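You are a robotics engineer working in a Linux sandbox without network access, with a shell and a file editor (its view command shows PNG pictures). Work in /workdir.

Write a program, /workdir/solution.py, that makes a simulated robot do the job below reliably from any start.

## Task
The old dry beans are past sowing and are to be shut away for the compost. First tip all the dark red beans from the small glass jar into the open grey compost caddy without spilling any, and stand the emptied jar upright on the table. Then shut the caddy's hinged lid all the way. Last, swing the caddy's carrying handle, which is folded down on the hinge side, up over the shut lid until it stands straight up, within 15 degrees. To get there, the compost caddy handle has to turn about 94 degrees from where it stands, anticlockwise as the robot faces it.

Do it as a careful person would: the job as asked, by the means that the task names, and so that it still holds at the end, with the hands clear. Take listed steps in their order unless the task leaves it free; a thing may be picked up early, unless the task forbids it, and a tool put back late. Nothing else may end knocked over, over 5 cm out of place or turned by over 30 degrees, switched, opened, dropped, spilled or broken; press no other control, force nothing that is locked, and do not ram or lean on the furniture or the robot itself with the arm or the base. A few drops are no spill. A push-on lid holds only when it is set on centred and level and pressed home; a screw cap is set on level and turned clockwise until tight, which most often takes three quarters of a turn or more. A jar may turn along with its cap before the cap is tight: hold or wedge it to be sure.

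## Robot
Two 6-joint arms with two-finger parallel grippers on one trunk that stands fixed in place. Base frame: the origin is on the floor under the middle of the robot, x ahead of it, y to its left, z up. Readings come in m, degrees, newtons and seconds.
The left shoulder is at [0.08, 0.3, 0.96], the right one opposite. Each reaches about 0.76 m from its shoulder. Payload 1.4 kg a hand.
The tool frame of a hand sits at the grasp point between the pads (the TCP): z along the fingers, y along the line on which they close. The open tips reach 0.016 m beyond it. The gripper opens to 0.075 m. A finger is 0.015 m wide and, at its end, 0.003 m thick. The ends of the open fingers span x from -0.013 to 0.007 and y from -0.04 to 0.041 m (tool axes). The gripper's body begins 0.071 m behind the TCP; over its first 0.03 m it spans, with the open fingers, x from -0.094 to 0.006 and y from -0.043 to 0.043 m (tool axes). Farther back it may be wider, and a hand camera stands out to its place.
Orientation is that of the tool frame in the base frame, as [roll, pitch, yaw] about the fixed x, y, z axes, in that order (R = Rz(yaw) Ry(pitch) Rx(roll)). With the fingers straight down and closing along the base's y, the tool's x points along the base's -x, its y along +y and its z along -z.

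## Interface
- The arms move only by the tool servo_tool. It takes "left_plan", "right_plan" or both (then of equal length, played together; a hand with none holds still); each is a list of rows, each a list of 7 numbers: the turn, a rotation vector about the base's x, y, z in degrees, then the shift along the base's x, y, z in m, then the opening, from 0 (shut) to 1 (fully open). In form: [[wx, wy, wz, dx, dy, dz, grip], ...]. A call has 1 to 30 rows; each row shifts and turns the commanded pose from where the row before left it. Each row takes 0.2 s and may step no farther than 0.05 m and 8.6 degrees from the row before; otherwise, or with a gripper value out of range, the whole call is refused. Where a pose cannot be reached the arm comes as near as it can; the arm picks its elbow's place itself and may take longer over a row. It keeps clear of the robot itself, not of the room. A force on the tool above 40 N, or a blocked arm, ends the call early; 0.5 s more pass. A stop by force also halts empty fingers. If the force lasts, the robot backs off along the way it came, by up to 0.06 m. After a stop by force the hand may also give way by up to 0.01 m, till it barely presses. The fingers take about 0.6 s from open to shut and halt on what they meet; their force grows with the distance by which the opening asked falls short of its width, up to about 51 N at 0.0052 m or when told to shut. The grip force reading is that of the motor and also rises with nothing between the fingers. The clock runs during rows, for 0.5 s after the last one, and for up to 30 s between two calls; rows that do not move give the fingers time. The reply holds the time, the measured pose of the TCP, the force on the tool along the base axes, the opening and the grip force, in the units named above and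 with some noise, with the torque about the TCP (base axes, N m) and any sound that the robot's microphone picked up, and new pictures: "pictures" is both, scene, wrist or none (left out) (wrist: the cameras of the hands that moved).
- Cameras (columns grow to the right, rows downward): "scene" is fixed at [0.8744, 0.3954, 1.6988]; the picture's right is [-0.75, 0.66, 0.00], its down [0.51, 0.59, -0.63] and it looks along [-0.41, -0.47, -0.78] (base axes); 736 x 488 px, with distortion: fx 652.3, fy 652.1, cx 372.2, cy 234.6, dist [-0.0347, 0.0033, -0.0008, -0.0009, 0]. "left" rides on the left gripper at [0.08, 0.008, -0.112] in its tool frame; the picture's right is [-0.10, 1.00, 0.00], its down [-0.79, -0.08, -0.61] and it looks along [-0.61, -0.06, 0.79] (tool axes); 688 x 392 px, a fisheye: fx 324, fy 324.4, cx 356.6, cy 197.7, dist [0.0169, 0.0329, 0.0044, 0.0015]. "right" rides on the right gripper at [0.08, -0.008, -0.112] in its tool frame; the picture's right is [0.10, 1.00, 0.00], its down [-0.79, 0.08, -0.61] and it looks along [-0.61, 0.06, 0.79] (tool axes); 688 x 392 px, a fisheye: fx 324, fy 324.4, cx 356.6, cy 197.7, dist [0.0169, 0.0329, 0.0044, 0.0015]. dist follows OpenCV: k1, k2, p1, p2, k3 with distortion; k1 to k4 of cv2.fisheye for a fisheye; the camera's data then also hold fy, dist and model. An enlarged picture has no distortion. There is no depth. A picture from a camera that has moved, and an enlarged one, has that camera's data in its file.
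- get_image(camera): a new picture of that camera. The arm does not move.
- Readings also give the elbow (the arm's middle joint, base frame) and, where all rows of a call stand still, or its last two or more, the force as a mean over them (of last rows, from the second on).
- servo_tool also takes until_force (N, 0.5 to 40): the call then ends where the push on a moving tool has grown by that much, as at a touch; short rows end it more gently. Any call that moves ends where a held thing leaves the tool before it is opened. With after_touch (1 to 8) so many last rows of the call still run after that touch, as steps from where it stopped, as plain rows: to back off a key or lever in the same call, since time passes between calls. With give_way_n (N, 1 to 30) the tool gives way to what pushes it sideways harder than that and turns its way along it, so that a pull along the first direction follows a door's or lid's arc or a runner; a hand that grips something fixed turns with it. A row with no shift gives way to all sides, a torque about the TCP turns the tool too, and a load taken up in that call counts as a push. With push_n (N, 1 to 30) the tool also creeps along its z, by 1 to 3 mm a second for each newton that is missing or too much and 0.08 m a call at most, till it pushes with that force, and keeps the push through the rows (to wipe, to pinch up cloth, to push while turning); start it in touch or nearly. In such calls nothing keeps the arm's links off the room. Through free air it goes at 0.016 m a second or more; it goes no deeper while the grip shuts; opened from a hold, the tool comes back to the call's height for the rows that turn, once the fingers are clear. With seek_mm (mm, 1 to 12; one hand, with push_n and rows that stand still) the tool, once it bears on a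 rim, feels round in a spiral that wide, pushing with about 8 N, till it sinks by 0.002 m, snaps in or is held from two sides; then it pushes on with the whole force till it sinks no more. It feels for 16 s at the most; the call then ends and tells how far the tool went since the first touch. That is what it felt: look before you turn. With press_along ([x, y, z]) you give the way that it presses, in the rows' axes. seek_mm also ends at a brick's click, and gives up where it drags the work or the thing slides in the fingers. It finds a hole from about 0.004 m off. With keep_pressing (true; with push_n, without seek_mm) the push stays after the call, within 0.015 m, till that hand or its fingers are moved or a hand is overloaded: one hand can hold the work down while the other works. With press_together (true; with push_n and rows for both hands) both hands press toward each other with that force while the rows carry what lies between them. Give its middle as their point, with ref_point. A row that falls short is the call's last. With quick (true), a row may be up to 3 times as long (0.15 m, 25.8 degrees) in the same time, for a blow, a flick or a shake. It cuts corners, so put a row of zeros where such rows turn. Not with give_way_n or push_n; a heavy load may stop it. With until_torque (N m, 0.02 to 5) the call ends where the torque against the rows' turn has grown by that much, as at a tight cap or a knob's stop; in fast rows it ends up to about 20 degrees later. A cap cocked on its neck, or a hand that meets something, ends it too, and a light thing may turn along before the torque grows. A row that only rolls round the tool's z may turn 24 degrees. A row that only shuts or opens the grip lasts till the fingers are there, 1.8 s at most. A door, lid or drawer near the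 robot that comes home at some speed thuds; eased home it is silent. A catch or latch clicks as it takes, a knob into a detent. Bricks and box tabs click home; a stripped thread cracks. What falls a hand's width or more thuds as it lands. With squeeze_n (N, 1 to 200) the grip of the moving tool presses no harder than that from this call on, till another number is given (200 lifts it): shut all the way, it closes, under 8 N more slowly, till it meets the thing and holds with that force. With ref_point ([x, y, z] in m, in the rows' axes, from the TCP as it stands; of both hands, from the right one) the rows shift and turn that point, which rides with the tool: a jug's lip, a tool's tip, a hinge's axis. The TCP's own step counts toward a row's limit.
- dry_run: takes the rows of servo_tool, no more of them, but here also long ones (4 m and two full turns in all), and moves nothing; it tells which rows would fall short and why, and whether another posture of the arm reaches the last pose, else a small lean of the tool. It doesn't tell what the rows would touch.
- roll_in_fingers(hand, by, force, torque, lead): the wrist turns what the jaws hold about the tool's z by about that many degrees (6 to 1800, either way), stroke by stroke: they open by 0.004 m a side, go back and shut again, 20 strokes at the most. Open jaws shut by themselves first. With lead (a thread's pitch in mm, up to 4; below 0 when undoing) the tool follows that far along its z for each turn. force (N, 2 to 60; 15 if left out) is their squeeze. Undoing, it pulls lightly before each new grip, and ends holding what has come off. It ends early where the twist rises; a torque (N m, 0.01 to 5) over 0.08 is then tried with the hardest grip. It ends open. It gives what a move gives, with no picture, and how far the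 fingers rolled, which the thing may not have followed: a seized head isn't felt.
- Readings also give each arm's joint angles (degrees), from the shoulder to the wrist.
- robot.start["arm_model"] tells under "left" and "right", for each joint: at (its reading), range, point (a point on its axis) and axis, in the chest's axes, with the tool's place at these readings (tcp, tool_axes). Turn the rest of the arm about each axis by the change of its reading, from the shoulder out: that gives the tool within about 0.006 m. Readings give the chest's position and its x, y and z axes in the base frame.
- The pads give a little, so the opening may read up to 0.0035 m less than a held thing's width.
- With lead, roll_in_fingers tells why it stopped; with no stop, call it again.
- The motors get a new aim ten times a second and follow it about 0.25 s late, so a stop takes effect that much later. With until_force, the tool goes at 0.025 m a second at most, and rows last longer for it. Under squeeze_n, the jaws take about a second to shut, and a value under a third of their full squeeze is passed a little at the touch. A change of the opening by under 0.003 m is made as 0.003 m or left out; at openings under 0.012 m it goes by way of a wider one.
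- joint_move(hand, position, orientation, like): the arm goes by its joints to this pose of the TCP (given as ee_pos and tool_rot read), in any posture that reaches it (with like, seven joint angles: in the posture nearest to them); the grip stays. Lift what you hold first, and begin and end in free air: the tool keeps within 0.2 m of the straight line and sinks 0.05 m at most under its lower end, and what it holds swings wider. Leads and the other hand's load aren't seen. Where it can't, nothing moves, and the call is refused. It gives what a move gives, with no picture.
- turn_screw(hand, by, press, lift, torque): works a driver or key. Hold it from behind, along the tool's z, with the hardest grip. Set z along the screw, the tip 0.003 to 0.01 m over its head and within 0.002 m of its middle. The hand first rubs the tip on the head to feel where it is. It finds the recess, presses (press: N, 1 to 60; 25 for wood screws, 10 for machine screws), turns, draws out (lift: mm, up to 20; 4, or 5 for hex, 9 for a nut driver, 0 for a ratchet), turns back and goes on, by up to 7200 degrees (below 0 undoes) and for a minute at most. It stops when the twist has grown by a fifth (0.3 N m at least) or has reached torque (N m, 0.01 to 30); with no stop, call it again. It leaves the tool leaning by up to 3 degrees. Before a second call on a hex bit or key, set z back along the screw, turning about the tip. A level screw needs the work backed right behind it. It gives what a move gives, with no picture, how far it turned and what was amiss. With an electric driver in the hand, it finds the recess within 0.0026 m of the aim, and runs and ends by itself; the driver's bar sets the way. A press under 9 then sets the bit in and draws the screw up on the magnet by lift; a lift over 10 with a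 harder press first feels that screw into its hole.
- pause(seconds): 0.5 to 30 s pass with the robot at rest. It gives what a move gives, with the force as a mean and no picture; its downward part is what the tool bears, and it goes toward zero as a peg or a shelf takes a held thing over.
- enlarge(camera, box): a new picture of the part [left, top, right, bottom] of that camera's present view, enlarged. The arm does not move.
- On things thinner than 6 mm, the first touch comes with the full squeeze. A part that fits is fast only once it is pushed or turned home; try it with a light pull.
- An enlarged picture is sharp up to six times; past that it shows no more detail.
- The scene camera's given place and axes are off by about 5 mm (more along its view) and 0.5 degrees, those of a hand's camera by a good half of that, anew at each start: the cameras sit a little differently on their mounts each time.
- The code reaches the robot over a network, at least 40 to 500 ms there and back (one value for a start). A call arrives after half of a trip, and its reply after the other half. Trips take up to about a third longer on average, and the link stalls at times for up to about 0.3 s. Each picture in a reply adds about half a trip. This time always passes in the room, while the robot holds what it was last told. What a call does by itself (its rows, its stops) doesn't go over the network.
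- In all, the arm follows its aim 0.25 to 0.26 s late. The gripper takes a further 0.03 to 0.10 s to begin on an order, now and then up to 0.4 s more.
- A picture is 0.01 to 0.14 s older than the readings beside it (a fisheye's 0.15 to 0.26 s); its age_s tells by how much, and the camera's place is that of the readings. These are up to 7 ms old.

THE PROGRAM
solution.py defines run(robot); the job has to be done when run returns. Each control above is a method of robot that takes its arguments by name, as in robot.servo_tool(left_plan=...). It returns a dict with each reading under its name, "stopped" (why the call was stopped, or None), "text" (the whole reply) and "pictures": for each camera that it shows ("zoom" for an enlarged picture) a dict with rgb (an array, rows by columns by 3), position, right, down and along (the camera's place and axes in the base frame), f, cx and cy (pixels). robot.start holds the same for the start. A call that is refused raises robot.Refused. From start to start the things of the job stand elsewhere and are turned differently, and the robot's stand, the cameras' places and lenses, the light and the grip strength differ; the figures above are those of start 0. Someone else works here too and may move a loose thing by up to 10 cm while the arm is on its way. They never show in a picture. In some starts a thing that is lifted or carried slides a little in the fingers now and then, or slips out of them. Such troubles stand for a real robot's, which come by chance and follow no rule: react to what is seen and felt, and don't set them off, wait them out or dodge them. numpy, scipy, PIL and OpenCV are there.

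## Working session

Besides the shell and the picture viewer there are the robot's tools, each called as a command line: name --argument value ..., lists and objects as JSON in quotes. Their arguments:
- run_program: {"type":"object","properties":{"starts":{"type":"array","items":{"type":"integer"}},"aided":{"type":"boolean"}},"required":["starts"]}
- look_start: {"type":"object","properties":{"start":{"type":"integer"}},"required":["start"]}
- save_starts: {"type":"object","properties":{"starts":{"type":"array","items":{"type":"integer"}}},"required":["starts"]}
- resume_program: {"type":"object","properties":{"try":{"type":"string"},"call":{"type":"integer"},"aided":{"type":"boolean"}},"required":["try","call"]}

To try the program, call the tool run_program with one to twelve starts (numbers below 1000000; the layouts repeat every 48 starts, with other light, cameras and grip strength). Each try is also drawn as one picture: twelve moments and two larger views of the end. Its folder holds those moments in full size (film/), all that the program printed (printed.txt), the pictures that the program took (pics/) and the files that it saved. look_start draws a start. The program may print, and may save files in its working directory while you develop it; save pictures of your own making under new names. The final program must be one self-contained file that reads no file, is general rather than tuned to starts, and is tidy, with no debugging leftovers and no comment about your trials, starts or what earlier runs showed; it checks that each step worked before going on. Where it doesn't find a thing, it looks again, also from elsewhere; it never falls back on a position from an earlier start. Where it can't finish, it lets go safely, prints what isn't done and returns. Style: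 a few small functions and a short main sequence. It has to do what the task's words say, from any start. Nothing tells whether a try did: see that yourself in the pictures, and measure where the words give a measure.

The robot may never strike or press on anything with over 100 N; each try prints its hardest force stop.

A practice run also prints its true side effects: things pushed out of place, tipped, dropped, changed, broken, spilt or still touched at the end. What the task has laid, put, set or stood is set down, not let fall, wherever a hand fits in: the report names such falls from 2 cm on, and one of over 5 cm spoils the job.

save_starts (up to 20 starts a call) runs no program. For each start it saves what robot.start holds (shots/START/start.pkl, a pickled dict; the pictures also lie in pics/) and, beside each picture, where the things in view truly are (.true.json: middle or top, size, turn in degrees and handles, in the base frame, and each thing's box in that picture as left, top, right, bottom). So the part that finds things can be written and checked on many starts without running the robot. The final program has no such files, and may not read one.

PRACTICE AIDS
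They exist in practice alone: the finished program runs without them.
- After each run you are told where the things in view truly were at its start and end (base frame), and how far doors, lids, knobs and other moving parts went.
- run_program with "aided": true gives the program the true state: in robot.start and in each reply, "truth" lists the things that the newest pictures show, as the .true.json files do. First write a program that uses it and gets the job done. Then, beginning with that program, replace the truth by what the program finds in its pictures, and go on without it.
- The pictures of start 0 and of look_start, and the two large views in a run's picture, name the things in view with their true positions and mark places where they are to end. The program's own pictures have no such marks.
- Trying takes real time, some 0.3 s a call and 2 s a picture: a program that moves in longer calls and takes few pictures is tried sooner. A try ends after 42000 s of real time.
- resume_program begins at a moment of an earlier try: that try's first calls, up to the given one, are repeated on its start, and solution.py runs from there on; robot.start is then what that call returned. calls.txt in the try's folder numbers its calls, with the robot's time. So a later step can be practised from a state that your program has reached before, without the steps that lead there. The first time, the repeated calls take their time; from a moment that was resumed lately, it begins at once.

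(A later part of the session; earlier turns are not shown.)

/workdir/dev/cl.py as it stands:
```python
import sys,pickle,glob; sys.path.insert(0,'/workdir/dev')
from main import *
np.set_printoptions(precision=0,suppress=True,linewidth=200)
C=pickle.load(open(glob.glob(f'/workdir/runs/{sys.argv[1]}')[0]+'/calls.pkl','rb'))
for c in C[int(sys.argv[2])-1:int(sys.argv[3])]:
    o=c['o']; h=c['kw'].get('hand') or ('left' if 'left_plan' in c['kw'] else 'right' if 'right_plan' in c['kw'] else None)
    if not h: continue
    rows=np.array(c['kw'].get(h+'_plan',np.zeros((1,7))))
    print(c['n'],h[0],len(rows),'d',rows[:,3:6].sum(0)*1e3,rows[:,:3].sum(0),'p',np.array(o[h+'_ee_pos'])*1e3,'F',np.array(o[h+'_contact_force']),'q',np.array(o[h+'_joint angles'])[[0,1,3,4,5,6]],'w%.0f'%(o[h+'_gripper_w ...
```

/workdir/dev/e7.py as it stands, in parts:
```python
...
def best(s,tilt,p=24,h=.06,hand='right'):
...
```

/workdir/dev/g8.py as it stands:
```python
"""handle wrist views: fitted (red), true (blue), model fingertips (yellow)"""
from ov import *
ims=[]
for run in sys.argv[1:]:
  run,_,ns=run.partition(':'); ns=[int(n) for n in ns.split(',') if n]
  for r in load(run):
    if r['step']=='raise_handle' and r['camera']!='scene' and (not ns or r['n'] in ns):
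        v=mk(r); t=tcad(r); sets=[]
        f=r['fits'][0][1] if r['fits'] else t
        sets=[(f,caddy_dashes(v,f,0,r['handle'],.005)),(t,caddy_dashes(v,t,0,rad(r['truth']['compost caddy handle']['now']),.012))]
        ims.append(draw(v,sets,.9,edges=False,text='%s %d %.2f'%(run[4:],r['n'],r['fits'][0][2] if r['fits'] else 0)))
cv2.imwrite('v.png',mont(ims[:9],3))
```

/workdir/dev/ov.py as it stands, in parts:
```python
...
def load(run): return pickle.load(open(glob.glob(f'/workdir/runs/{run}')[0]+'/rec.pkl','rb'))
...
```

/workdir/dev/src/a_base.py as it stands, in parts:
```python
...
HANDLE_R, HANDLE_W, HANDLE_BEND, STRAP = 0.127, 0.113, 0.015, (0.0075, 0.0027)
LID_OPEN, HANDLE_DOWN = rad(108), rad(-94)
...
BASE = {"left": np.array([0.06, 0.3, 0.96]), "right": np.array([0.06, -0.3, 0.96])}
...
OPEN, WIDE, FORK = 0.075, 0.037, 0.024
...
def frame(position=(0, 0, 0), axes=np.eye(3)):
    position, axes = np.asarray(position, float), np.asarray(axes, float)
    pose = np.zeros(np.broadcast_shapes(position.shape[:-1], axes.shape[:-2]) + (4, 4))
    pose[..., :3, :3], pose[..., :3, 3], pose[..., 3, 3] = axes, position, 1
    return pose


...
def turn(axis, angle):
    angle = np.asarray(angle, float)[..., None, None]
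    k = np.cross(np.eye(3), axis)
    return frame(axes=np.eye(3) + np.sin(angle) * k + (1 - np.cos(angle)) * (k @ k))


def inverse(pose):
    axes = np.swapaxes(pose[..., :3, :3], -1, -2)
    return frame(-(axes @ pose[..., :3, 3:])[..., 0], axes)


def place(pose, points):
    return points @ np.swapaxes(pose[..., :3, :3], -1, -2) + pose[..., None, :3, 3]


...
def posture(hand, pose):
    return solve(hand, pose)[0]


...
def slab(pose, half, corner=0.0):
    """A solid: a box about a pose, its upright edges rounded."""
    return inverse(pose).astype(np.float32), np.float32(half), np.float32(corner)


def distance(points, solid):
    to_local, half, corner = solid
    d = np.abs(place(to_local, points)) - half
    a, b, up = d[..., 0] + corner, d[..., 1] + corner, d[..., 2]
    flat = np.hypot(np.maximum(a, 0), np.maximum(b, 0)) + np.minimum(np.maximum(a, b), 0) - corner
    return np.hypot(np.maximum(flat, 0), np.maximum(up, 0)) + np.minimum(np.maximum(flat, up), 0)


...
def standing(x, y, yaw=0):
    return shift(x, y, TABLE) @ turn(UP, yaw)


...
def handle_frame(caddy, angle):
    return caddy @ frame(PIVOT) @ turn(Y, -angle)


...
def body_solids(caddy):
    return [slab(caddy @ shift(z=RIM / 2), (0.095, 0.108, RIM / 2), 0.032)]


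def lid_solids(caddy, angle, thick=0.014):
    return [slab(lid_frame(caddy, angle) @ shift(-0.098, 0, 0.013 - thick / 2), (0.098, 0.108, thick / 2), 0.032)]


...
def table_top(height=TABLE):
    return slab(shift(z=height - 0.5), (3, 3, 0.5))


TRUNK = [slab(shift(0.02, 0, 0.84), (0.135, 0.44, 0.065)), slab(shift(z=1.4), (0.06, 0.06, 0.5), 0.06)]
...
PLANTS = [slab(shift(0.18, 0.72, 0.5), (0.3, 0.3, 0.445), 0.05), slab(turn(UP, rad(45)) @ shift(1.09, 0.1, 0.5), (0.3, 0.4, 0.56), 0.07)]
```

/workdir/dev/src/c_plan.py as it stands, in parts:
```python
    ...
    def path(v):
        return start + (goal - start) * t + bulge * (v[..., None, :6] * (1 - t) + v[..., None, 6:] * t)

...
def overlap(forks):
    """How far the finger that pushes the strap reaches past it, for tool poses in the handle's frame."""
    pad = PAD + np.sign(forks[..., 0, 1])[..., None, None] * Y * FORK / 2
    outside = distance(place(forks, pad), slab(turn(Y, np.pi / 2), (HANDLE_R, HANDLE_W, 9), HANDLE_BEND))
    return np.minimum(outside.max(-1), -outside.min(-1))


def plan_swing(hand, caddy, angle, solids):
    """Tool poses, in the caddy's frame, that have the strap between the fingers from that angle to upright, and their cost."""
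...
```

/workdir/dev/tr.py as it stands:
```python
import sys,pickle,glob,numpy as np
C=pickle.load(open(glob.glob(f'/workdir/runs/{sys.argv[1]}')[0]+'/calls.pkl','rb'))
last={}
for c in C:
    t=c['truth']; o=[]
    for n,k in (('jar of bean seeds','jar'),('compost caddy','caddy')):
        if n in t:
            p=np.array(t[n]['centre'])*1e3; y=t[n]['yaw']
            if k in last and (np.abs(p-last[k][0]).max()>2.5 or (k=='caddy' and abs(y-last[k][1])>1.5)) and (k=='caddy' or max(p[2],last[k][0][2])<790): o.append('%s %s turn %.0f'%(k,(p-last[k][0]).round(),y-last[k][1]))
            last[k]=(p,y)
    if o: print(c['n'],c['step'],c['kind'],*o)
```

View /workdir/dev/v.png

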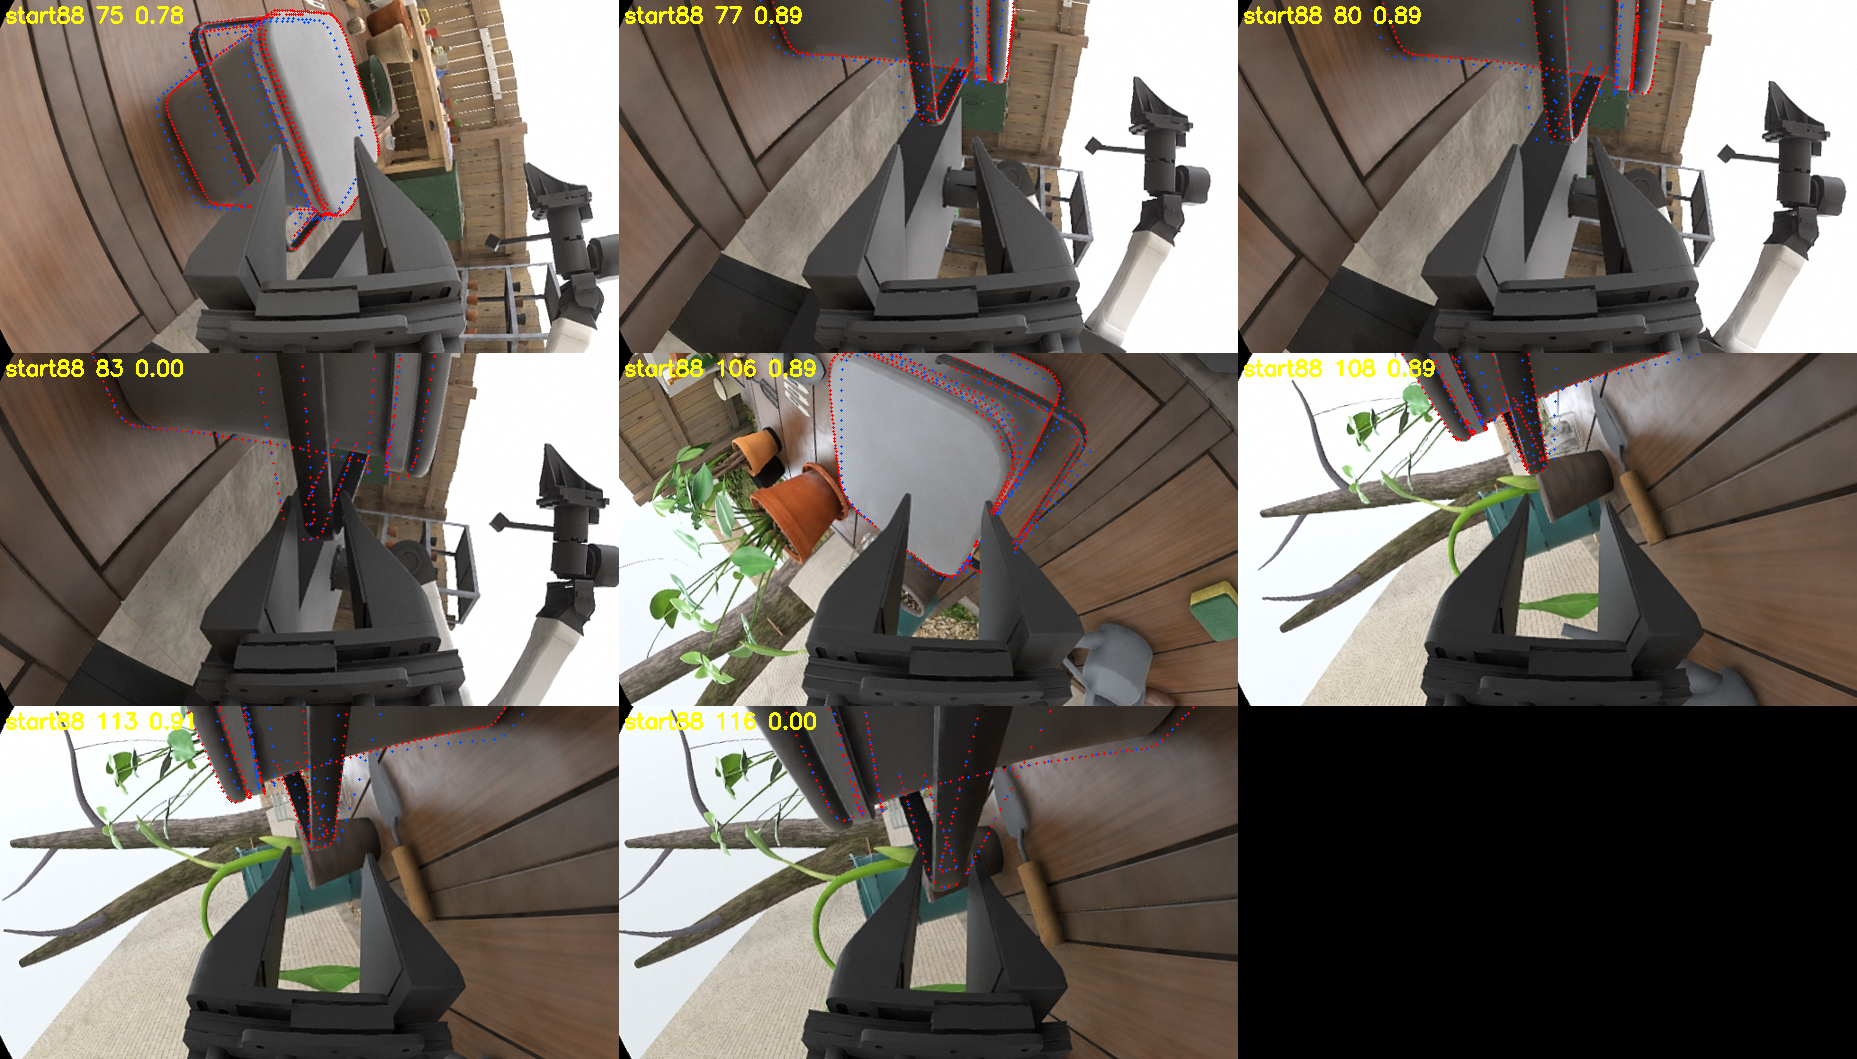

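```bash
cd /workdir/dev; for r in 026 027 028 029; do python sm.py $r | grep -o "## [0-9]* (L[0-9]*)\|handle \[.*" | paste - - ; done; sed -n '/== raise_handle/,$p' /workdir/runs/029_start121/log.txt | cut -c1-170
```

```text
## 50 (L2)	handle []
## 51 (L3)	handle [('-3.0', '-1.7'), ('-3.0', '-1.7')]
## 52 (L4)	handle [('-1.5', '-1.5'), ('-1.5', '-1.5')]
## 53 (L5)	handle [('-3.0', '-2.5'), ('-3.0', '-2.5')]
## 54 (L6)	handle [('-83.6', '-2.7'), ('-4.5', '-2.7')]
## 55 (L7)	handle [('-1.5', '-2.7'), ('-1.5', '-2.7')]
## 56 (L8)	handle [('1.5', '0.8'), ('1.5', '0.9')]
## 57 (L9)	handle [('-6.0', '-5.2'), ('1.5', '0.8'), ('0.0', '0.8')]
## 58 (L10)	handle [('-3.0', '-3.1'), ('-3.0', '-3.1')]
## 59 (L11)	handle [('0.0', '0.2'), ('0.0', '0.2')]
## 61 (L13)	handle [('-1.5', '-1.8'), ('-1.5', '-1.8')]
## 62 (L14)	handle [('-3.0', '-3.3'), ('-3.0', '-3.3')]
## 50 (L2)	handle [('-3.0', '-4.3'), ('-3.0', '-4.3')]
## 60 (L12)	handle [('0.0', '0.0'), ('0.0', '0.0')]
## 63 (L15)	handle [('-94.0', '-94.0'), ('-94.0', '-94.0'), ('-94.0', '-94.0'), ('-94.0', '-94.0'), ('-94.0', '-94.0'), ('-94.0', '-94.0'), ('-94.0', '-94.0'), ('-94.0', '-94.0'), ('-94.0', '-94.0'), ('-4.5', '-5.8'), ('0.0', '-0.3'), ('0.0', '-0.3')]
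## 64 (L16)	handle [('-6.0', '-5.3'), ('1.5', '0.7'), ('1.5', '0.7')]
## 65 (L17)	handle [('-4.5', '-3.1'), ('1.5', '2.0'), ('1.5', '2.1')]
## 66 (L18)	handle [('-94.0', '-94.0'), ('-94.0', '-94.0'), ('-94.0', '-94.0'), ('-94.0', '-94.0'), ('-9.0', '-9.6'), ('1.5', '0.9'), ('1.5', '0.9')]
## 67 (L19)	handle [('-6.0', '-5.1'), ('1.5', '1.7'), ('1.5', '1.7')]
## 69 (L21)	handle [('-4.5', '-4.8'), ('0.0', '-0.3'), ('0.0', '-0.2')]
## 71 (L23)	handle [('1.5', '1.4'), ('1.5', '1.4')]
## 72 (L24)	handle [('-3.0', '-2.6'), ('-3.0', '-2.6')]
## 73 (L25)	handle [('-6.0', '-6.6'), ('0.0', '0.7'), ('0.0', '-0.3')]
## 75 (L27)	handle [('-3.0', '-3.8'), ('-4.5', '-3.8')]
## 63 (L15)	handle [('-94.0', '-94.0'), ('-94.0', '-94.0'), ('-94.0', '-94.0'), ('-94.0', '-94.0'), ('-94.0', '-94.0')]
## 66 (L18)	handle []
## 76 (L28)	handle [('0.0', '-2.0'), ('-1.5', '-1.9')]
## 77 (L29)	handle [('-1.5', '-2.6'), ('-1.5', '-2.6')]
## 78 (L30)	handle [('-1.5', '-1.8'), ('-1.5', '-1.8')]
## 79 (L31)	handle [('-94.0', '-94.0'), ('-94.0', '-94.0'), ('-94.0', '-94.0'), ('-94.0', '-94.0'), ('-94.0', '-94.0')]
## 80 (L32)	handle [('-6.0', '-5.5'), ('0.0', '0.0'), ('0.0', '0.1')]
## 81 (L33)	handle [('-1.5', '-1.0'), ('-1.5', '-1.0')]
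## 82 (L34)	handle []
## 111 (L15)	handle [('-94.0', '-94.0'), ('-94.0', '-94.0'), ('-94.0', '-94.0'), ('-94.0', '-94.0'), ('-94.0', '-94.0')]
## 114 (L18)	handle []
## 121 (L25)	handle []
## 63 (L15)	handle [('-1.5', '-1.7'), ('-1.5', '-1.6')]
## 66 (L18)	handle [('-4.5', '-4.9'), ('1.5', '0.4'), ('1.5', '0.4')]
## 79 (L31)	handle [('-94.0', '-94.0'), ('-94.0', '-94.0'), ('-9.0', '-0.6'), ('7.5', '8.7'), ('7.5', '8.4'), ('0.0', '1.0')]
## 82 (L34)	handle [('-1.5', '-2.0'), ('-1.5', '-2.0')]
## 83 (L35)	handle [('3.0', '1.3'), ('3.0', '1.8')]
## 84 (L36)	handle [('-4.5', '-2.7'), ('1.5', '1.9'), ('1.5', '2.4')]
## 85 (L37)	handle [('-6.0', '-6.5'), ('0.0', '-0.3'), ('-1.5', '-0.2')]
## 86 (L38)	handle [('-1.5', '-2.6'), ('-1.5', '-2.6')]
## 87 (L39)	handle [('-4.5', '-3.9'), ('1.5', '1.6'), ('1.5', '1.6')]
## 88 (L40)	handle [('-9.0', '-9.1'), ('-9.0', '-9.8'), ('-27.0', '-28.3'), ('-94.0', '-94.0'), ('-94.0', '-94.0'), ('-13.5', '-11.6'), ('3.0', '2.5'), ('3.0', '2.5')]
## 114 (L18)	handle [('-4.5', '-3.9'), ('1.5', '1.0'), ('1.5', '1.0')]
## 121 (L25)	handle [('-94.0', '-94.0'), ('-13.5', '-13.8'), ('0.0', '0.3'), ('0.0', '0.4')]
165.2 == raise_handle call 70
165.2 route left gap 49 table 251 1.6s
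172.3 update 73 ['caddy'] missing [] caddy [-13 -11   0  -1] jar [ 2  2 -3] scores [0.53]
172.3 handle -94.0 - true -94.0 lid -0.0
172.3 plan_swing left 2.9
172.3 plan_swing right 21.0
179.6 grip left 0.037 -> 0.037
179.6 route left gap 60 table 253 0.5s
185.7 update 77 ['caddy'] missing [] caddy [-13 -11   0  -1] jar [ 2  2 -3] scores [0.53]
185.7 sight_caddy 78 turn [-5.  3. -1.] 0.75
185.7    lined_up [  9 -12  -3] err [ -4 -23  -3  -1]
185.7 route left gap 10 table 150 0.9s
190.8 sight_caddy 80 turn [ 1. -2. -0.] 0.98
190.8    lined_up [25  8  2] err [12 -3  2 -1]
193.8    settle [-2  1  2] -> [-1  1  1] 1 [-0.2  0.3 -0.3 -0.4  0.1  0. ]
193.8 sight_caddy 83 turn [-0.  0. -0.] 0.99
193.8    lined_up [25  9  2] err [12 -2  2 -1]
197.8    ! 85 ['stopped in row 2 (left hand): the held thing left the tool; the commanded pose is now the measured one']
199.2 grip left 0.037 -> 0.0374
201.4 HITCH raise_handle the left arm stopped in row 2 (left hand): the held thing left the tool; the commanded pose is now the measured one
201.4 PRINT raise_handle: the left arm stopped in row 2 (left hand): the held thing left the tool; the commanded pose is now the measured one
201.4 == raise_handle call 87
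201.4 route left gap 2 table 158 0.4s
209.0 update 90 ['caddy'] missing [] caddy [-14 -11   0  -1] jar [ 2  2 -3] scores [0.54]
209.0 handle -94.0 - true -94.0 lid -0.0
209.0 plan_swing left 2.8
209.0 plan_swing right 22.4
215.6 grip left 0.037 -> 0.0374
215.6 route left gap 64 table 253 0.7s
221.8 update 94 ['caddy'] missing [] caddy [-14 -11   0  -1] jar [ 2  2 -3] scores [0.54]
221.8 sight_caddy 95 turn [-4.  3. -1.] 0.78
221.8    lined_up [  9 -12  -3] err [ -5 -23  -3  -1]
221.8 route left gap 11 table 150 1.5s
226.9 sight_caddy 97 turn [-0. -2. -1.] 0.96
226.9    lined_up [31  2  3] err [17 -8  3 -1]
230.2    settle [-2  2  3] -> [1 0 2] 1 [-0.2  0.4 -0.2 -0.4  0.1  0. ]
230.2 sight_caddy 100 turn [-0.  0.  0.] 0.96
230.2    lined_up [28  8  1] err [14 -3  1 -1]
234.5 grip left 0.024 -> 0.0235
241.4    settle [1 2 2] -> [1 2 2] 0 [0. 0. 0. 0. 0. 0.]
241.4 update 105 ['caddy'] missing [] caddy [-13 -11   0   0] jar [ 2  2 -3] scores [0.5]
241.4 handle -13.5 - true -13.8 lid -0.0
245.3    settle [0 2 3] -> [0 2 3] 0 [0. 0. 0. 0. 0. 0.]
245.3 update 108 ['caddy'] missing [] caddy [-13 -10   0   0] jar [ 2  2 -3] scores [0.52]
245.3 handle 0.0 - true 0.3 lid -0.0
247.7 grip left 0.037 -> 0.0374
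249.9 route left gap 18 table 253 0.4s
256.2 update 114 ['caddy'] missing [] caddy [-13 -10   0   0] jar [ 2  2 -3] scores [0.54]
256.2 handle 0.0 - true 0.4 lid -0.0
256.2 == withdraw call 115
256.2 end real 393
```

```bash
cd /workdir/dev; python cl.py 029_start121 74 112; python tr.py 029_start121; python g8.py 029_start121
```

```text
75 l 3 d [0. 0. 0.] [0. 0. 0.] p [ 227.  467. 1167.] F [-1. -0.  2.] q [-45. -60. 130.  26.  91.  -0.] w37   
76 l 25 d [ 108. -192. -143.] [-58.  66. -62.] p [ 333.  278. 1024.] F [-3. -1. -2.] q [-15.  10.  90.  84.  53. -15.] w37   
79 l 13 d [ 167.   19. -109.] [-23. -14.   3.] p [502. 293. 919.] F [-3. -3.  0.] q [-18.  44.  75.  56.  28. -13.] w37   
81 l 4 d [25. -5. -8.] [-0.  0.  0.] p [525. 292. 909.] F [-7. -4.  0.] q [-17.  50.  68.  56.  28. -10.] w37   
82 l 2 d [ 2. -1. -1.] [ 0. -0. -0.] p [527. 291. 908.] F [-4. -1.  2.] q [-17.  50.  68.  55.  28. -10.] w37   
84 l 7 d [ 12. -33. -18.] [-0. -0.  0.] p [541. 260. 893.] F [2. 1. 1.] q [-13.  50.  72.  43.  28.  -2.] w37   
85 l 3 d [0. 0. 0.] [0. 0. 0.] p [541. 257. 893.] F [1. 2. 0.] q [-13.  50.  72.  43.  28.  -1.] w23 2 (left hand): the held thing left the tool;   
86 l 3 d [0. 0. 0.] [0. 0. 0.] p [540. 258. 893.] F [0. 0. 1.] q [-13.  50.  72.  42.  28.  -1.] w37   
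87 l 8 d [-22.  59.  31.] [ 0. -0.  0.] p [518. 314. 926.] F [-6. -4. -1.] q [-20.  50.  62.  65.  27. -17.] w37   
88 l 28 d [-291.  151.  243.] [ 59. -57.  76.] p [ 226.  467. 1168.] F [ 2. -2.  2.] q [-45. -60. 130.  26.  90.  -0.] w37   
89 l 1 d [0. 0. 0.] [0. 0. 0.] p [ 226.  467. 1168.] F [-0.  1.  2.] q [-45. -60. 130.  25.  90.  -0.] w37   
92 l 3 d [0. 0. 0.] [0. 0. 0.] p [ 227.  467. 1167.] F [-1.  0.  2.] q [-45. -60. 130.  25.  90.  -0.] w37   
93 l 25 d [ 107. -196. -137.] [-58.  65. -63.] p [ 332.  273. 1030.] F [-3.  0. -1.] q [-14.   9.  90.  84.  53. -15.] w37   
96 l 13 d [ 171.   21. -114.] [-23. -13.   2.] p [505. 291. 919.] F [-5. -3.  0.] q [-18.  46.  73.  57.  27. -13.] w37   
98 l 5 d [ 31. -11.  -8.] [-0.  0.  0.] p [534. 283. 911.] F [-7. -1. -1.] q [-16.  51.  65.  56.  27.  -9.] w37   
99 l 2 d [ 1. -1. -2.] [ 0. -0. -0.] p [536. 282. 910.] F [2. 1. 1.] q [-16.  51.  65.  55.  27.  -8.] w37   
101 l 7 d [ 10. -28. -19.] [-0. -0.  0.] p [548. 254. 894.] F [3. 3. 2.] q [-12.  51.  70.  43.  27.  -1.] w37   
102 l 3 d [0. 0. 0.] [0. 0. 0.] p [546. 252. 896.] F [-2. -1.  2.] q [-12.  51.  70.  43.  26.  -1.] w24   
104 l 30 d [ -36. -115.  119.] [ 51. -10.  -3.] p [ 512.  139. 1007.] F [5. 0. 2.] q [18. 33. 57. 63. 86.  4.] w23   
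107 l 11 d [ -7. -23.  -3.] [13. -4. -0.] p [ 504.  116. 1005.] F [-9.  6. -6.] q [ 26.  35.  54.  65. 101.   5.] w23   
110 l 3 d [0. 0. 0.] [0. 0. 0.] p [ 504.  115. 1006.] F [-6.  2. -3.] q [ 26.  35.  54.  65. 101.   5.] w37   
111 l 8 d [-32.   0.  62.] [ 0.  0. -0.] p [ 473.  114. 1055.] F [ 1.  0. -2.] q [ 28.  35.  41.  80. 102.   7.] w37   
112 l 22 d [-244.  353.  103.] [  6. -54.  59.] p [ 226.  468. 1169.] F [ 3. -1.  1.] q [-45. -60. 129.  26.  91.   0.] w37   
46 empty_jar servo_tool jar [3. 2. 0.] turn 0
102 raise_handle servo_tool caddy [ 1. -1.  0.] turn -2
104 raise_handle servo_tool caddy [  1. -16.   0.] turn -9
```

View /workdir/dev/v.png

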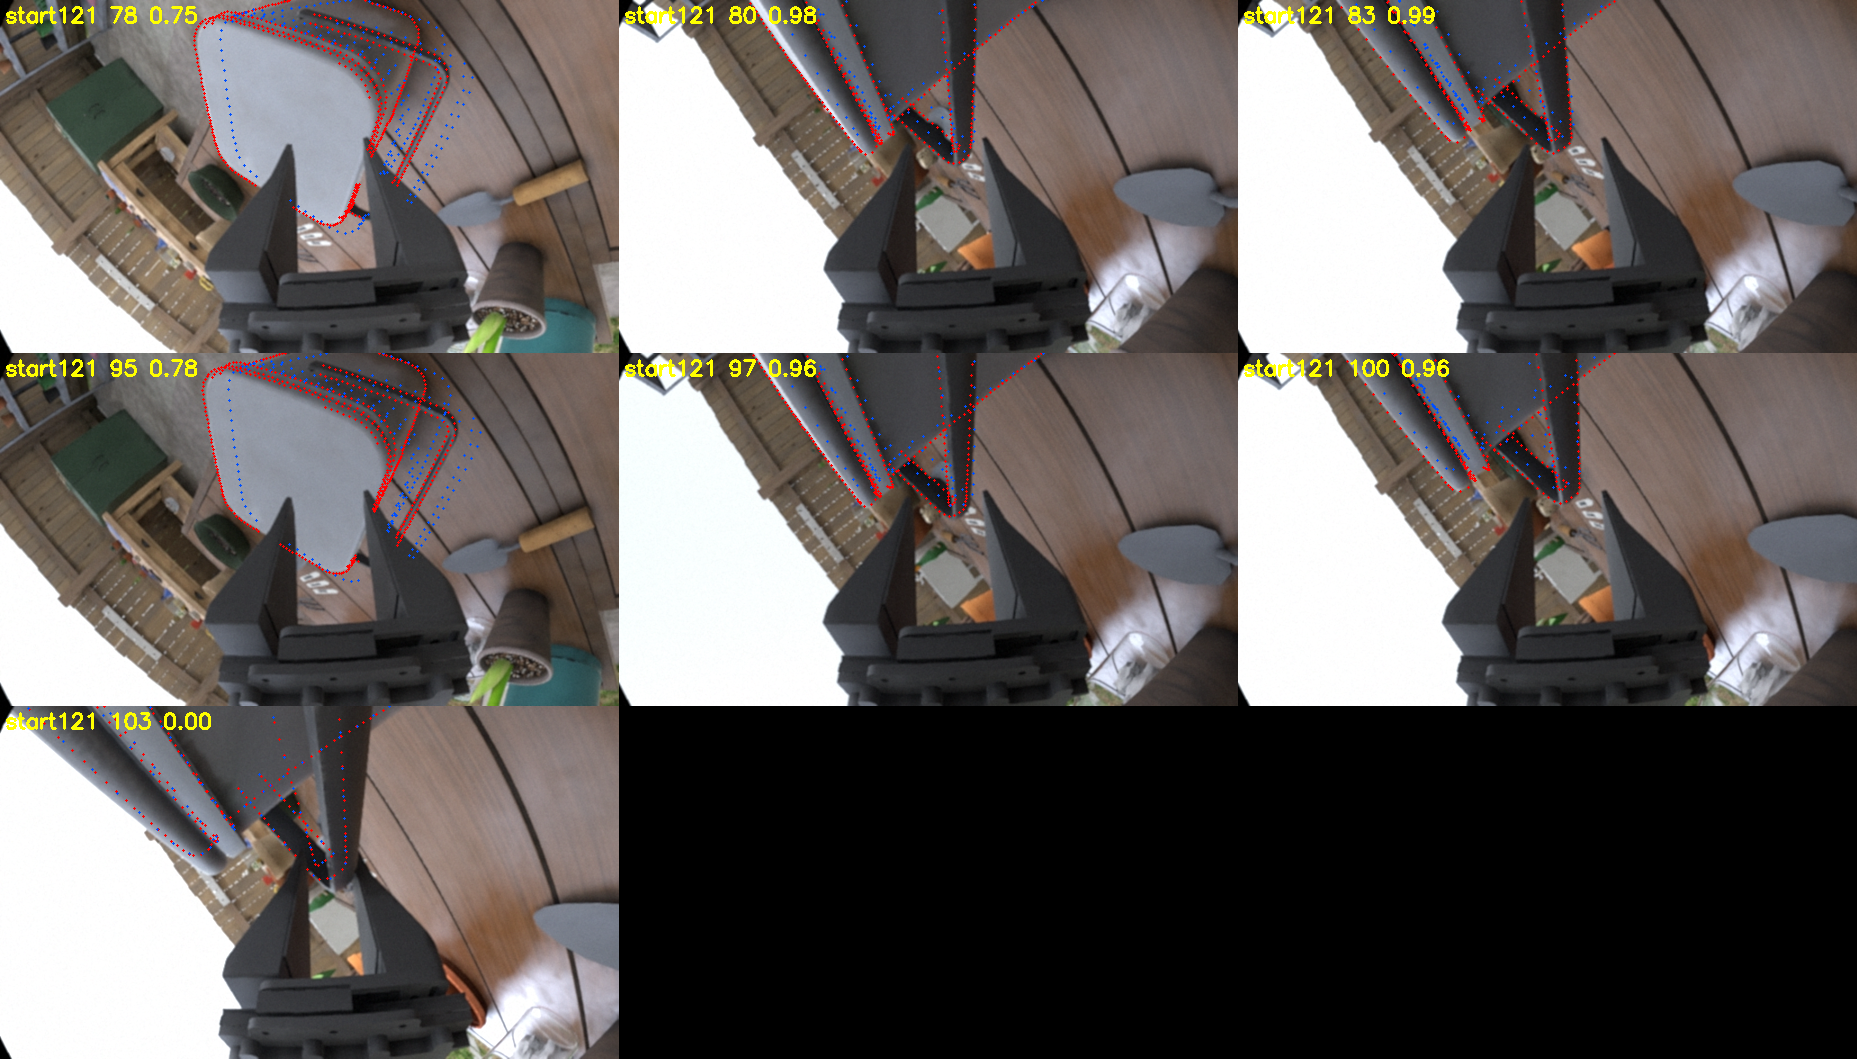

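```bash
cd /workdir/dev; cp -r src src_029; cat ed.py; cat e14.py | head -30; cat dry.py | head -70
```

```text
A,B,C,D=('/workdir/dev/src/%s.py'%n for n in ('a_base','b_vision','c_plan','d_motion'))
W='/workdir/dev/wrap.py'
def sub(f,a,b):
    s=open(f).read(); assert s.count(a)==1,(f,s.count(a),a); open(f,'w').write(s.replace(a,b))
def cut(f,a,b,new):
    s=open(f).read(); i=s.index(a); j=s.index(b,i+1) if b else len(s); open(f,'w').write(s[:i]+new+s[j:])
import sys,pickle,time; sys.path.insert(0,'/workdir/dev/src')
import c_plan; from c_plan import *
np.set_printoptions(precision=0,suppress=True,linewidth=190)
L=pickle.load(open('/workdir/dev/layouts.pkl','rb')); os_=c_plan.search; res=[]
def s2(cost,lo,hi,**k):
    lo,hi=np.array(lo),np.array(hi); lo[0]=-.16; hi[0]=.16; lo[5:]=-1.3; hi[5:]=1.3; hi[2]=.035
    a,b=lo.copy(),hi.copy(); a[0],b[0]=U; a[1],b[1]=FL; a[3],b[3]=TW
    v,p=os_(cost,a,b,chains=3,rounds=50); res.append(v); return v,p
c_plan.search=s2
s=int(sys.argv[1]); c=standing(*L[s]['caddy']); W=body_solids(c)+lid_solids(c,0)+TRUNK+[table_top()]; sg=float(sys.argv[2])
for U in ((-.09,.09),(.09,.115),(.115,.16)):
  U=sorted(np.array(U)*sg)
  for FL in ((-1,-.1),(.1,1)):
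   for TW in ((-1.4,-.3),(-.3,.6),(.6,1.4)):
    P,cost=plan_swing('left',c,HANDLE_DOWN,W+PLANTS); Q,sl=solve('left',c@P); F=inverse(handle_frame(frame(),np.linspace(HANDLE_DOWN,0,16)))@P; v=res[-1]
    if cost<40: print('%.1f'%cost,'u,d',v[[0,2]]*1e3,'tw,lean',np.degrees(v[3:]),'ov',overlap(F)[:4:2]*1e3,'q',np.degrees(Q[0]),'plants',gaps('left',Q,hand_balls(FORK),PLANTS).min(0)*1e3,'body',gaps('left',Q,hand_balls(FORK),W)[:8:2,:2].min(1)*1e3,'back',gaps('left',posture('left',c@P[0]@shift(z=-.07)),hand_balls(WIDE),PLANTS)*1e3,'z',(c@P[0])[:3,2]*100)
"""the whole program on a robot that does just as told, with eyes that see the truth but for an offset: dry.py seed move layouts..."""
import sys,pickle,time,numpy as np; sys.path.insert(0,'/workdir/dev')
import main as M
from main import *
L=pickle.load(open('/workdir/dev/layouts.pkl','rb'))
class Refused(Exception): pass
class Bot:
    Refused=Refused
    def __init__(s,l):
        s.p={h:tool_at(h,l['q'][h]) for h in BASE}; s.w={h:OPEN for h in BASE}; s.start=s.reply(); s.start['pictures']={'scene':1}; s.n=0; s.worst={}; s.elbow={}; s.rows=0
    def reply(s,text=''):
        o=dict(text=text,stopped=None)
        for h,p in s.p.items(): o.update({h+'_ee_pos':p[:3,3].copy(),h+'_tool_rot':Rotation.from_matrix(p[:3,:3]).as_euler('xyz',degrees=True),h+'_gripper_width':s.w[h]})
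        return o
    def joint_move(s,**k): return s.reply()
    def servo_tool(s,**k):
        h='left' if 'left_plan' in k else 'right'; s.n+=1; arm=[a for a in S['scene'].arms if a.hand==h][0]; P=[]
        for r in np.array(k[h+'_plan']):
            if np.linalg.norm(r[:3])>8.6 or np.linalg.norm(r[3:6])>.05: raise Refused('step')
            p=s.p[h]; s.p[h]=frame(p[:3,3]+r[3:6],Rotation.from_rotvec(r[:3],degrees=True).as_matrix()@p[:3,:3]); P.append(s.p[h]); s.rows+=1
        s.w[h]=r[6]*OPEN if r[6]>0 or S['step']!='empty_jar' else .066
        q=posture(h,np.array(P)); q=q-arm.load*levers(h,q)[...,2]/STIFFNESS; c=frame(S['off'])@S['caddy']; st=S['step']
        so={'body':body_solids(c),'table':[table_top(TABLE+S['off'][2])],'trunk':TRUNK,'plants':PLANTS}
        if st in('clear_view','empty_jar'): so['lid']=lid_solids(c,LID_OPEN)
        if st!='raise_handle': so['handle']=handle_solids(c,HANDLE_DOWN)
        if st in('nudge_lid','press_lid','raise_handle'): so['jar']=jar_solids(S['scene'].jar)
        if st=='press_lid': del so['body']
        for n,x in so.items():
            g=gaps(h,q,hand_balls(s.w[h],None if n=='table' else arm.jar),x).min(); key=st[:5]+':'+n; s.worst[key]=min(s.worst.get(key,9),g)
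        s.elbow[st[:5]]=min(s.elbow.get(st[:5],999),np.degrees(q[:,2].min()))
        s.p[h]=s.p[h]
        o=s.reply('click' if arm.load<-8 else '')
        pose=tool_at(h,q[-1]); o[h+'_ee_pos']=pose[:3,3]; o[h+'_tool_rot']=Rotation.from_matrix(pose[:3,:3]).as_euler('xyz',degrees=True)
        if st=='empty_jar' and arm.jar is not None and arm.load==0: o[h+'_ee_pos']=np.r_[pose[:2,3],max(pose[2,3],(S['scene'].jar@inverse(arm.jar))[2,3])]
        return o
S={}
def update(sc,view,things):
    if 'caddy' in things: sc.caddy=frame(S['err'])@S['caddy']
    if 'jar' in things and not sc.pours: sc.jar=frame(S['err'])@S['jar']
    return set()
M.Scene.update=update; M.Scene.view=lambda *a,**k:None
oi=M.Scene.__init__
def init(s,r): oi(s,r); S['scene']=s
M.Scene.__init__=init
M.sight_jar=lambda sc,v,g,sl: frame(S['jar'][:3,3]+S['off'])
M.sight_held_jar=lambda *a:None; M.bean_area=lambda *a:0
M.sight_caddy=lambda *a: frame(S['off'])@S['caddy']
M.fit_caddy=lambda v,c,lid,h:(c,1-lid)
def mh(sc): return sc.handle
M.measure_handle=mh
sd=M.set_down
def set_down(sc,arm):
    old=S['jar']; S['jar']=standing(*(sc.jar[:3,3]-S['off'])[:2]); S['log'].append('rest%.0f'%(apart(old,S['jar'])*1e3)); sd(sc,arm)
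M.set_down=set_down
def hook(n):
    f=getattr(M,n)
    def g(h,*a):
        o=f(h,*a)
        if o[1]<60 or n=='plan_pour': S['log'].append('%s%s%.1f'%(n[5:7],h[0].upper(),o[1])+('/%.0f'%np.degrees(tilt_of(o[0][-1])) if n=='plan_pour' else '/%.0f'%(o[0][:2,3]@o[0][:2,2]/np.linalg.norm(o[0][:2,2])*1e3) if n=='plan_grasp' else ''))
        return o
    setattr(M,n,g)
for n in('plan_grasp','plan_pour','plan_nudge','plan_press','plan_swing'): hook(n)
def step(f):
    def g(sc): S['step']=f.__name__; return f(sc)
    g.__name__=f.__name__; return g
M.STEPS[:]=[(step(f),w) for f,w in M.STEPS]
M.print=lambda *a:S['bad'].append(' '.join(a)[:70])
seed,move=int(sys.argv[1]),float(sys.argv[2])
for k in map(int,sys.argv[3:]):
    rng=np.random.default_rng(seed*100+k); l=L[k]; t=time.time(); c=standing(*l['caddy']); j=standing(*l['jar'])
```

```bash
cd /workdir/dev; cat > e20.py <<'EOF'
"""room of the strap in the fork, for the plans of all layouts"""
import sys,pickle,time; sys.path.insert(0,'/workdir/dev/src')
import c_plan; from c_plan import *
np.set_printoptions(precision=0,suppress=True,linewidth=190)
L=pickle.load(open('/workdir/dev/layouts.pkl','rb')); os_=c_plan.search; res=[]
def s2(*a,**k):
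    v,p=os_(*a,**k); res.append(v); return v,p
c_plan.search=s2
g=np.array([[x,0,z] for z in np.arange(16,-30,-2.) for x in np.linspace(np.interp(z,[-25,16],[-30,-13]),np.interp(z,[-25,16],[5,7]),12)])/1e3
def room(F):
    out=[]
    for s in (1,-1):
        p=place(F,g+s*Y*FORK/2); flat=distance(p,slab(turn(Y,np.pi/2),(HANDLE_R,HANDLE_W,9),HANDLE_BEND))
        side=s*np.sign(F[...,0,1])[...,None]*p[...,0]
        out.append(np.where(np.abs(flat)<.003,side-STRAP[0],.02).min(-1))
    return np.array(out)
for s in map(int,sys.argv[1:]):
    c=standing(*L[s]['caddy']); W=body_solids(c)+lid_solids(c,0)+TRUNK+[table_top()]+PLANTS; best=[]
    for h in BASE:
        P,cost=plan_swing(h,c,HANDLE_DOWN,W); best.append((cost,h,P,res[-1]))
    cost,h,P,v=min(best,key=lambda b:b[0]); end=getattr(c_plan,'SWING_TO',0)
    F=inverse(handle_frame(frame(),np.linspace(HANDLE_DOWN,end,16)))@P; r=room(F)
    print(s,h[0],'%.1f'%cost,'u,d',v[[0,2]]*1e3,'tw,lean',np.degrees(v[3:]),'ov',overlap(F)[::5]*1e3,'room',r.sum(0)[::3]*1e3,'elbow',np.degrees(posture(h,c@P)[:,2].min()).round(),flush=True)
EOF
export OMP_NUM_THREADS=1; (python e20.py $(seq 0 23) > /tmp/a.txt &  python e20.py $(seq 24 47) > /tmp/b.txt; wait); cat /tmp/a.txt /tmp/b.txt
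```

```text
0 l 1.1 u,d [-119.    9.] tw,lean [15.  1. 20. 13.] ov [14. 17. 23. 22.] room [3. 4. 5. 6. 8. 9.] elbow 121.0
1 r 0.9 u,d [-117.   10.] tw,lean [ 4. 10. 24. 28.] ov [14. 15. 19. 25.] room [7. 7. 6. 6. 6. 8.] elbow 92.0
2 r 0.9 u,d [-117.   10.] tw,lean [ 4. 10. 24. 28.] ov [14. 15. 19. 25.] room [7. 7. 7. 6. 6. 8.] elbow 108.0
3 l 1.0 u,d [-118.   10.] tw,lean [ 9.  4. 22. 20.] ov [14. 16. 21. 23.] room [5. 5. 6. 6. 8. 8.] elbow 135.0
4 l 1.1 u,d [-119.    9.] tw,lean [ 18. -11.  20.  12.] ov [14. 17. 24. 19.] room [2. 4. 6. 9. 8. 8.] elbow 136.0
5 r 1.8 u,d [120.   9.] tw,lean [ 35.  -8. -17. -12.] ov [14. 17. 23. 20.] room [-5. -2.  1.  5.  9.  8.] elbow 95.0
6 r 1.0 u,d [120.   9.] tw,lean [ 14.   5. -20. -14.] ov [14. 17. 23. 23.] room [3. 4. 5. 6. 8. 8.] elbow 133.0
7 r 1.0 u,d [-119.    9.] tw,lean [10.  5. 22. 17.] ov [14. 16. 22. 23.] room [5. 5. 6. 6. 8. 8.] elbow 137.0
8 l 1.0 u,d [-119.    9.] tw,lean [13.  2. 21. 14.] ov [14. 17. 23. 23.] room [3. 5. 5. 6. 8. 9.] elbow 123.0
9 r 1.0 u,d [119.   9.] tw,lean [ 14.  -2. -22. -17.] ov [13. 16. 22. 22.] room [3. 5. 6. 7. 9. 9.] elbow 138.0
10 r 0.9 u,d [-117.   10.] tw,lean [ 3. 12. 25. 27.] ov [14. 15. 20. 24.] room [8. 7. 6. 6. 6. 7.] elbow 103.0
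11 r 0.9 u,d [-117.   10.] tw,lean [ 4.  8. 25. 30.] ov [14. 15. 19. 25.] room [7. 7. 7. 6. 6. 8.] elbow 91.0
12 r 1.0 u,d [-115.    9.] tw,lean [ 7.  2. 26. 23.] ov [14. 17. 22. 22.] room [6. 7. 7. 7. 8. 9.] elbow 134.0
13 l 1.2 u,d [-115.    8.] tw,lean [16. -5. 23. 19.] ov [15. 18. 24. 20.] room [3. 5. 6. 8. 9. 8.] elbow 149.0
14 r 0.9 u,d [-117.   10.] tw,lean [ 3. 12. 25. 29.] ov [14. 15. 19. 25.] room [8. 7. 6. 6. 5. 7.] elbow 101.0
15 l 2.7 u,d [121.  12.] tw,lean [ 43.  16. -15.  -6.] ov [13. 17. 21. 21.] room [-10.  -8.  -6.  -3.   5.   8.] elbow 88.0
16 r 1.2 u,d [120.   9.] tw,lean [ 19.  -6. -20.  -9.] ov [14. 17. 24. 19.] room [1. 3. 5. 8. 9. 8.] elbow 138.0
17 r 1.2 u,d [120.   9.] tw,lean [ 19.  -6. -19.  -9.] ov [14. 18. 24. 19.] room [1. 3. 5. 7. 9. 8.] elbow 134.0
18 l 1.2 u,d [121.   8.] tw,lean [ 17.   0. -20.   3.] ov [14. 19. 23. 19.] room [2. 3. 5. 7. 8. 9.] elbow 142.0
19 l 1.7 u,d [-104.    2.] tw,lean [ 12. -14. -33.  18.] ov [17. 19. 20. 17.] room [6. 7. 9. 8. 8. 6.] elbow 58.0
20 r 0.9 u,d [117.  10.] tw,lean [  4.  10. -24. -27.] ov [14. 15. 20. 24.] room [7. 7. 6. 6. 6. 8.] elbow 60.0
21 r 0.9 u,d [-116.    9.] tw,lean [ 3. 14. 26. 27.] ov [14. 15. 20. 24.] room [8. 7. 6. 5. 6. 7.] elbow 92.0
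22 r 0.9 u,d [-116.    9.] tw,lean [ 3. 12. 25. 28.] ov [14. 15. 20. 24.] room [8. 7. 6. 6. 6. 7.] elbow 91.0
23 r 1.1 u,d [119.   9.] tw,lean [ 17.  -6. -20. -13.] ov [14. 17. 23. 20.] room [2. 4. 6. 8. 9. 8.] elbow 139.0
24 l 1.3 u,d [119.   8.] tw,lean [ 24. -14. -19.  -1.] ov [14. 19. 25. 15.] room [-1.  2.  5.  9.  8.  8.] elbow 154.0
25 l 3.6 u,d [-92.  10.] tw,lean [ 39. -13. -34. -25.] ov [11. 14. 16. 12.] room [-4. -2.  1.  5.  7.  0.] elbow 64.0
26 r 0.9 u,d [117.  10.] tw,lean [  5.   9. -25. -27.] ov [14. 15. 20. 25.] room [7. 7. 6. 6. 6. 8.] elbow 92.0
27 r 0.9 u,d [117.  10.] tw,lean [  4.  10. -24. -28.] ov [14. 15. 19. 25.] room [7. 7. 6. 6. 6. 8.] elbow 82.0
28 r 0.9 u,d [-115.    9.] tw,lean [ 2. 13. 27. 28.] ov [14. 15. 20. 24.] room [8. 7. 7. 6. 6. 7.] elbow 90.0
29 l 1.3 u,d [119.   9.] tw,lean [ 25.  -4. -18. -12.] ov [14. 17. 24. 21.] room [-1.  1.  3.  6.  9.  9.] elbow 93.0
30 l 1.1 u,d [-121.    9.] tw,lean [16. -4. 19. 10.] ov [14. 17. 24. 21.] room [2. 4. 6. 7. 9. 9.] elbow 139.0
31 r 0.9 u,d [-116.    9.] tw,lean [ 5.  8. 25. 26.] ov [14. 16. 21. 24.] room [7. 7. 7. 7. 7. 8.] elbow 115.0
32 r 0.9 u,d [117.  10.] tw,lean [  4.  10. -24. -28.] ov [14. 15. 19. 25.] room [7. 7. 6. 6. 6. 8.] elbow 110.0
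33 r 1.0 u,d [-119.    9.] tw,lean [14. -6. 21. 19.] ov [14. 17. 22. 21.] room [3. 5. 7. 8. 8. 8.] elbow 135.0
34 r 1.1 u,d [-114.    8.] tw,lean [11. -4. 27. 21.] ov [14. 17. 23. 20.] room [5. 6. 7. 8. 9. 8.] elbow 148.0
35 r 1.0 u,d [120.   9.] tw,lean [ 13.   1. -19. -14.] ov [14. 17. 23. 23.] room [3. 4. 5. 6. 8. 9.] elbow 118.0
36 r 1.0 u,d [120.  10.] tw,lean [ 13.   5. -20. -15.] ov [14. 16. 22. 23.] room [3. 4. 5. 6. 8. 9.] elbow 62.0
37 r 1.6 u,d [117.   7.] tw,lean [ 28.   7. -19.  -0.] ov [14. 18. 19. 19.] room [-1. -0.  2.  5.  7.  8.] elbow 108.0
38 r 1.0 u,d [119.   9.] tw,lean [ 13.   5. -21. -15.] ov [14. 17. 23. 23.] room [4. 4. 5. 6. 8. 8.] elbow 93.0
39 l 0.9 u,d [119.   9.] tw,lean [  5.  13. -23. -19.] ov [14. 16. 21. 23.] room [7. 6. 6. 5. 6. 7.] elbow 118.0
40 l 1.9 u,d [101.   2.] tw,lean [ 17. -33.  22.  -5.] ov [15. 19. 22. 22.] room [  4.   7.   8.   4.  -2. -10.] elbow 50.0
41 r 1.1 u,d [121.   8.] tw,lean [ 14.   7. -19.  -4.] ov [14. 18. 23. 22.] room [3. 4. 4. 6. 8. 8.] elbow 50.0
42 l 1.2 u,d [-119.    9.] tw,lean [21. -4. 19. 13.] ov [14. 17. 24. 20.] room [0. 2. 4. 6. 9. 8.] elbow 127.0
43 r 0.9 u,d [117.  10.] tw,lean [  5.   9. -25. -26.] ov [14. 15. 20. 24.] room [7. 7. 6. 6. 6. 8.] elbow 84.0
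44 r 0.9 u,d [118.   9.] tw,lean [  6.   9. -22. -20.] ov [14. 16. 21. 24.] room [6. 6. 6. 6. 7. 8.] elbow 100.0
45 r 1.1 u,d [114.   7.] tw,lean [  8.  -8. -24. -30.] ov [16. 17. 22. 22.] room [6. 7. 8. 8. 8. 7.] elbow 94.0
46 r 1.1 u,d [121.   9.] tw,lean [ 13.   5. -19.  -8.] ov [14. 17. 24. 23.] room [4. 4. 5. 6. 8. 9.] elbow 137.0
47 l 1.4 u,d [-115.    7.] tw,lean [ 21. -10.  22.  14.] ov [14. 18. 23. 18.] room [2. 3. 6. 8. 8. 7.] elbow 154.0
```

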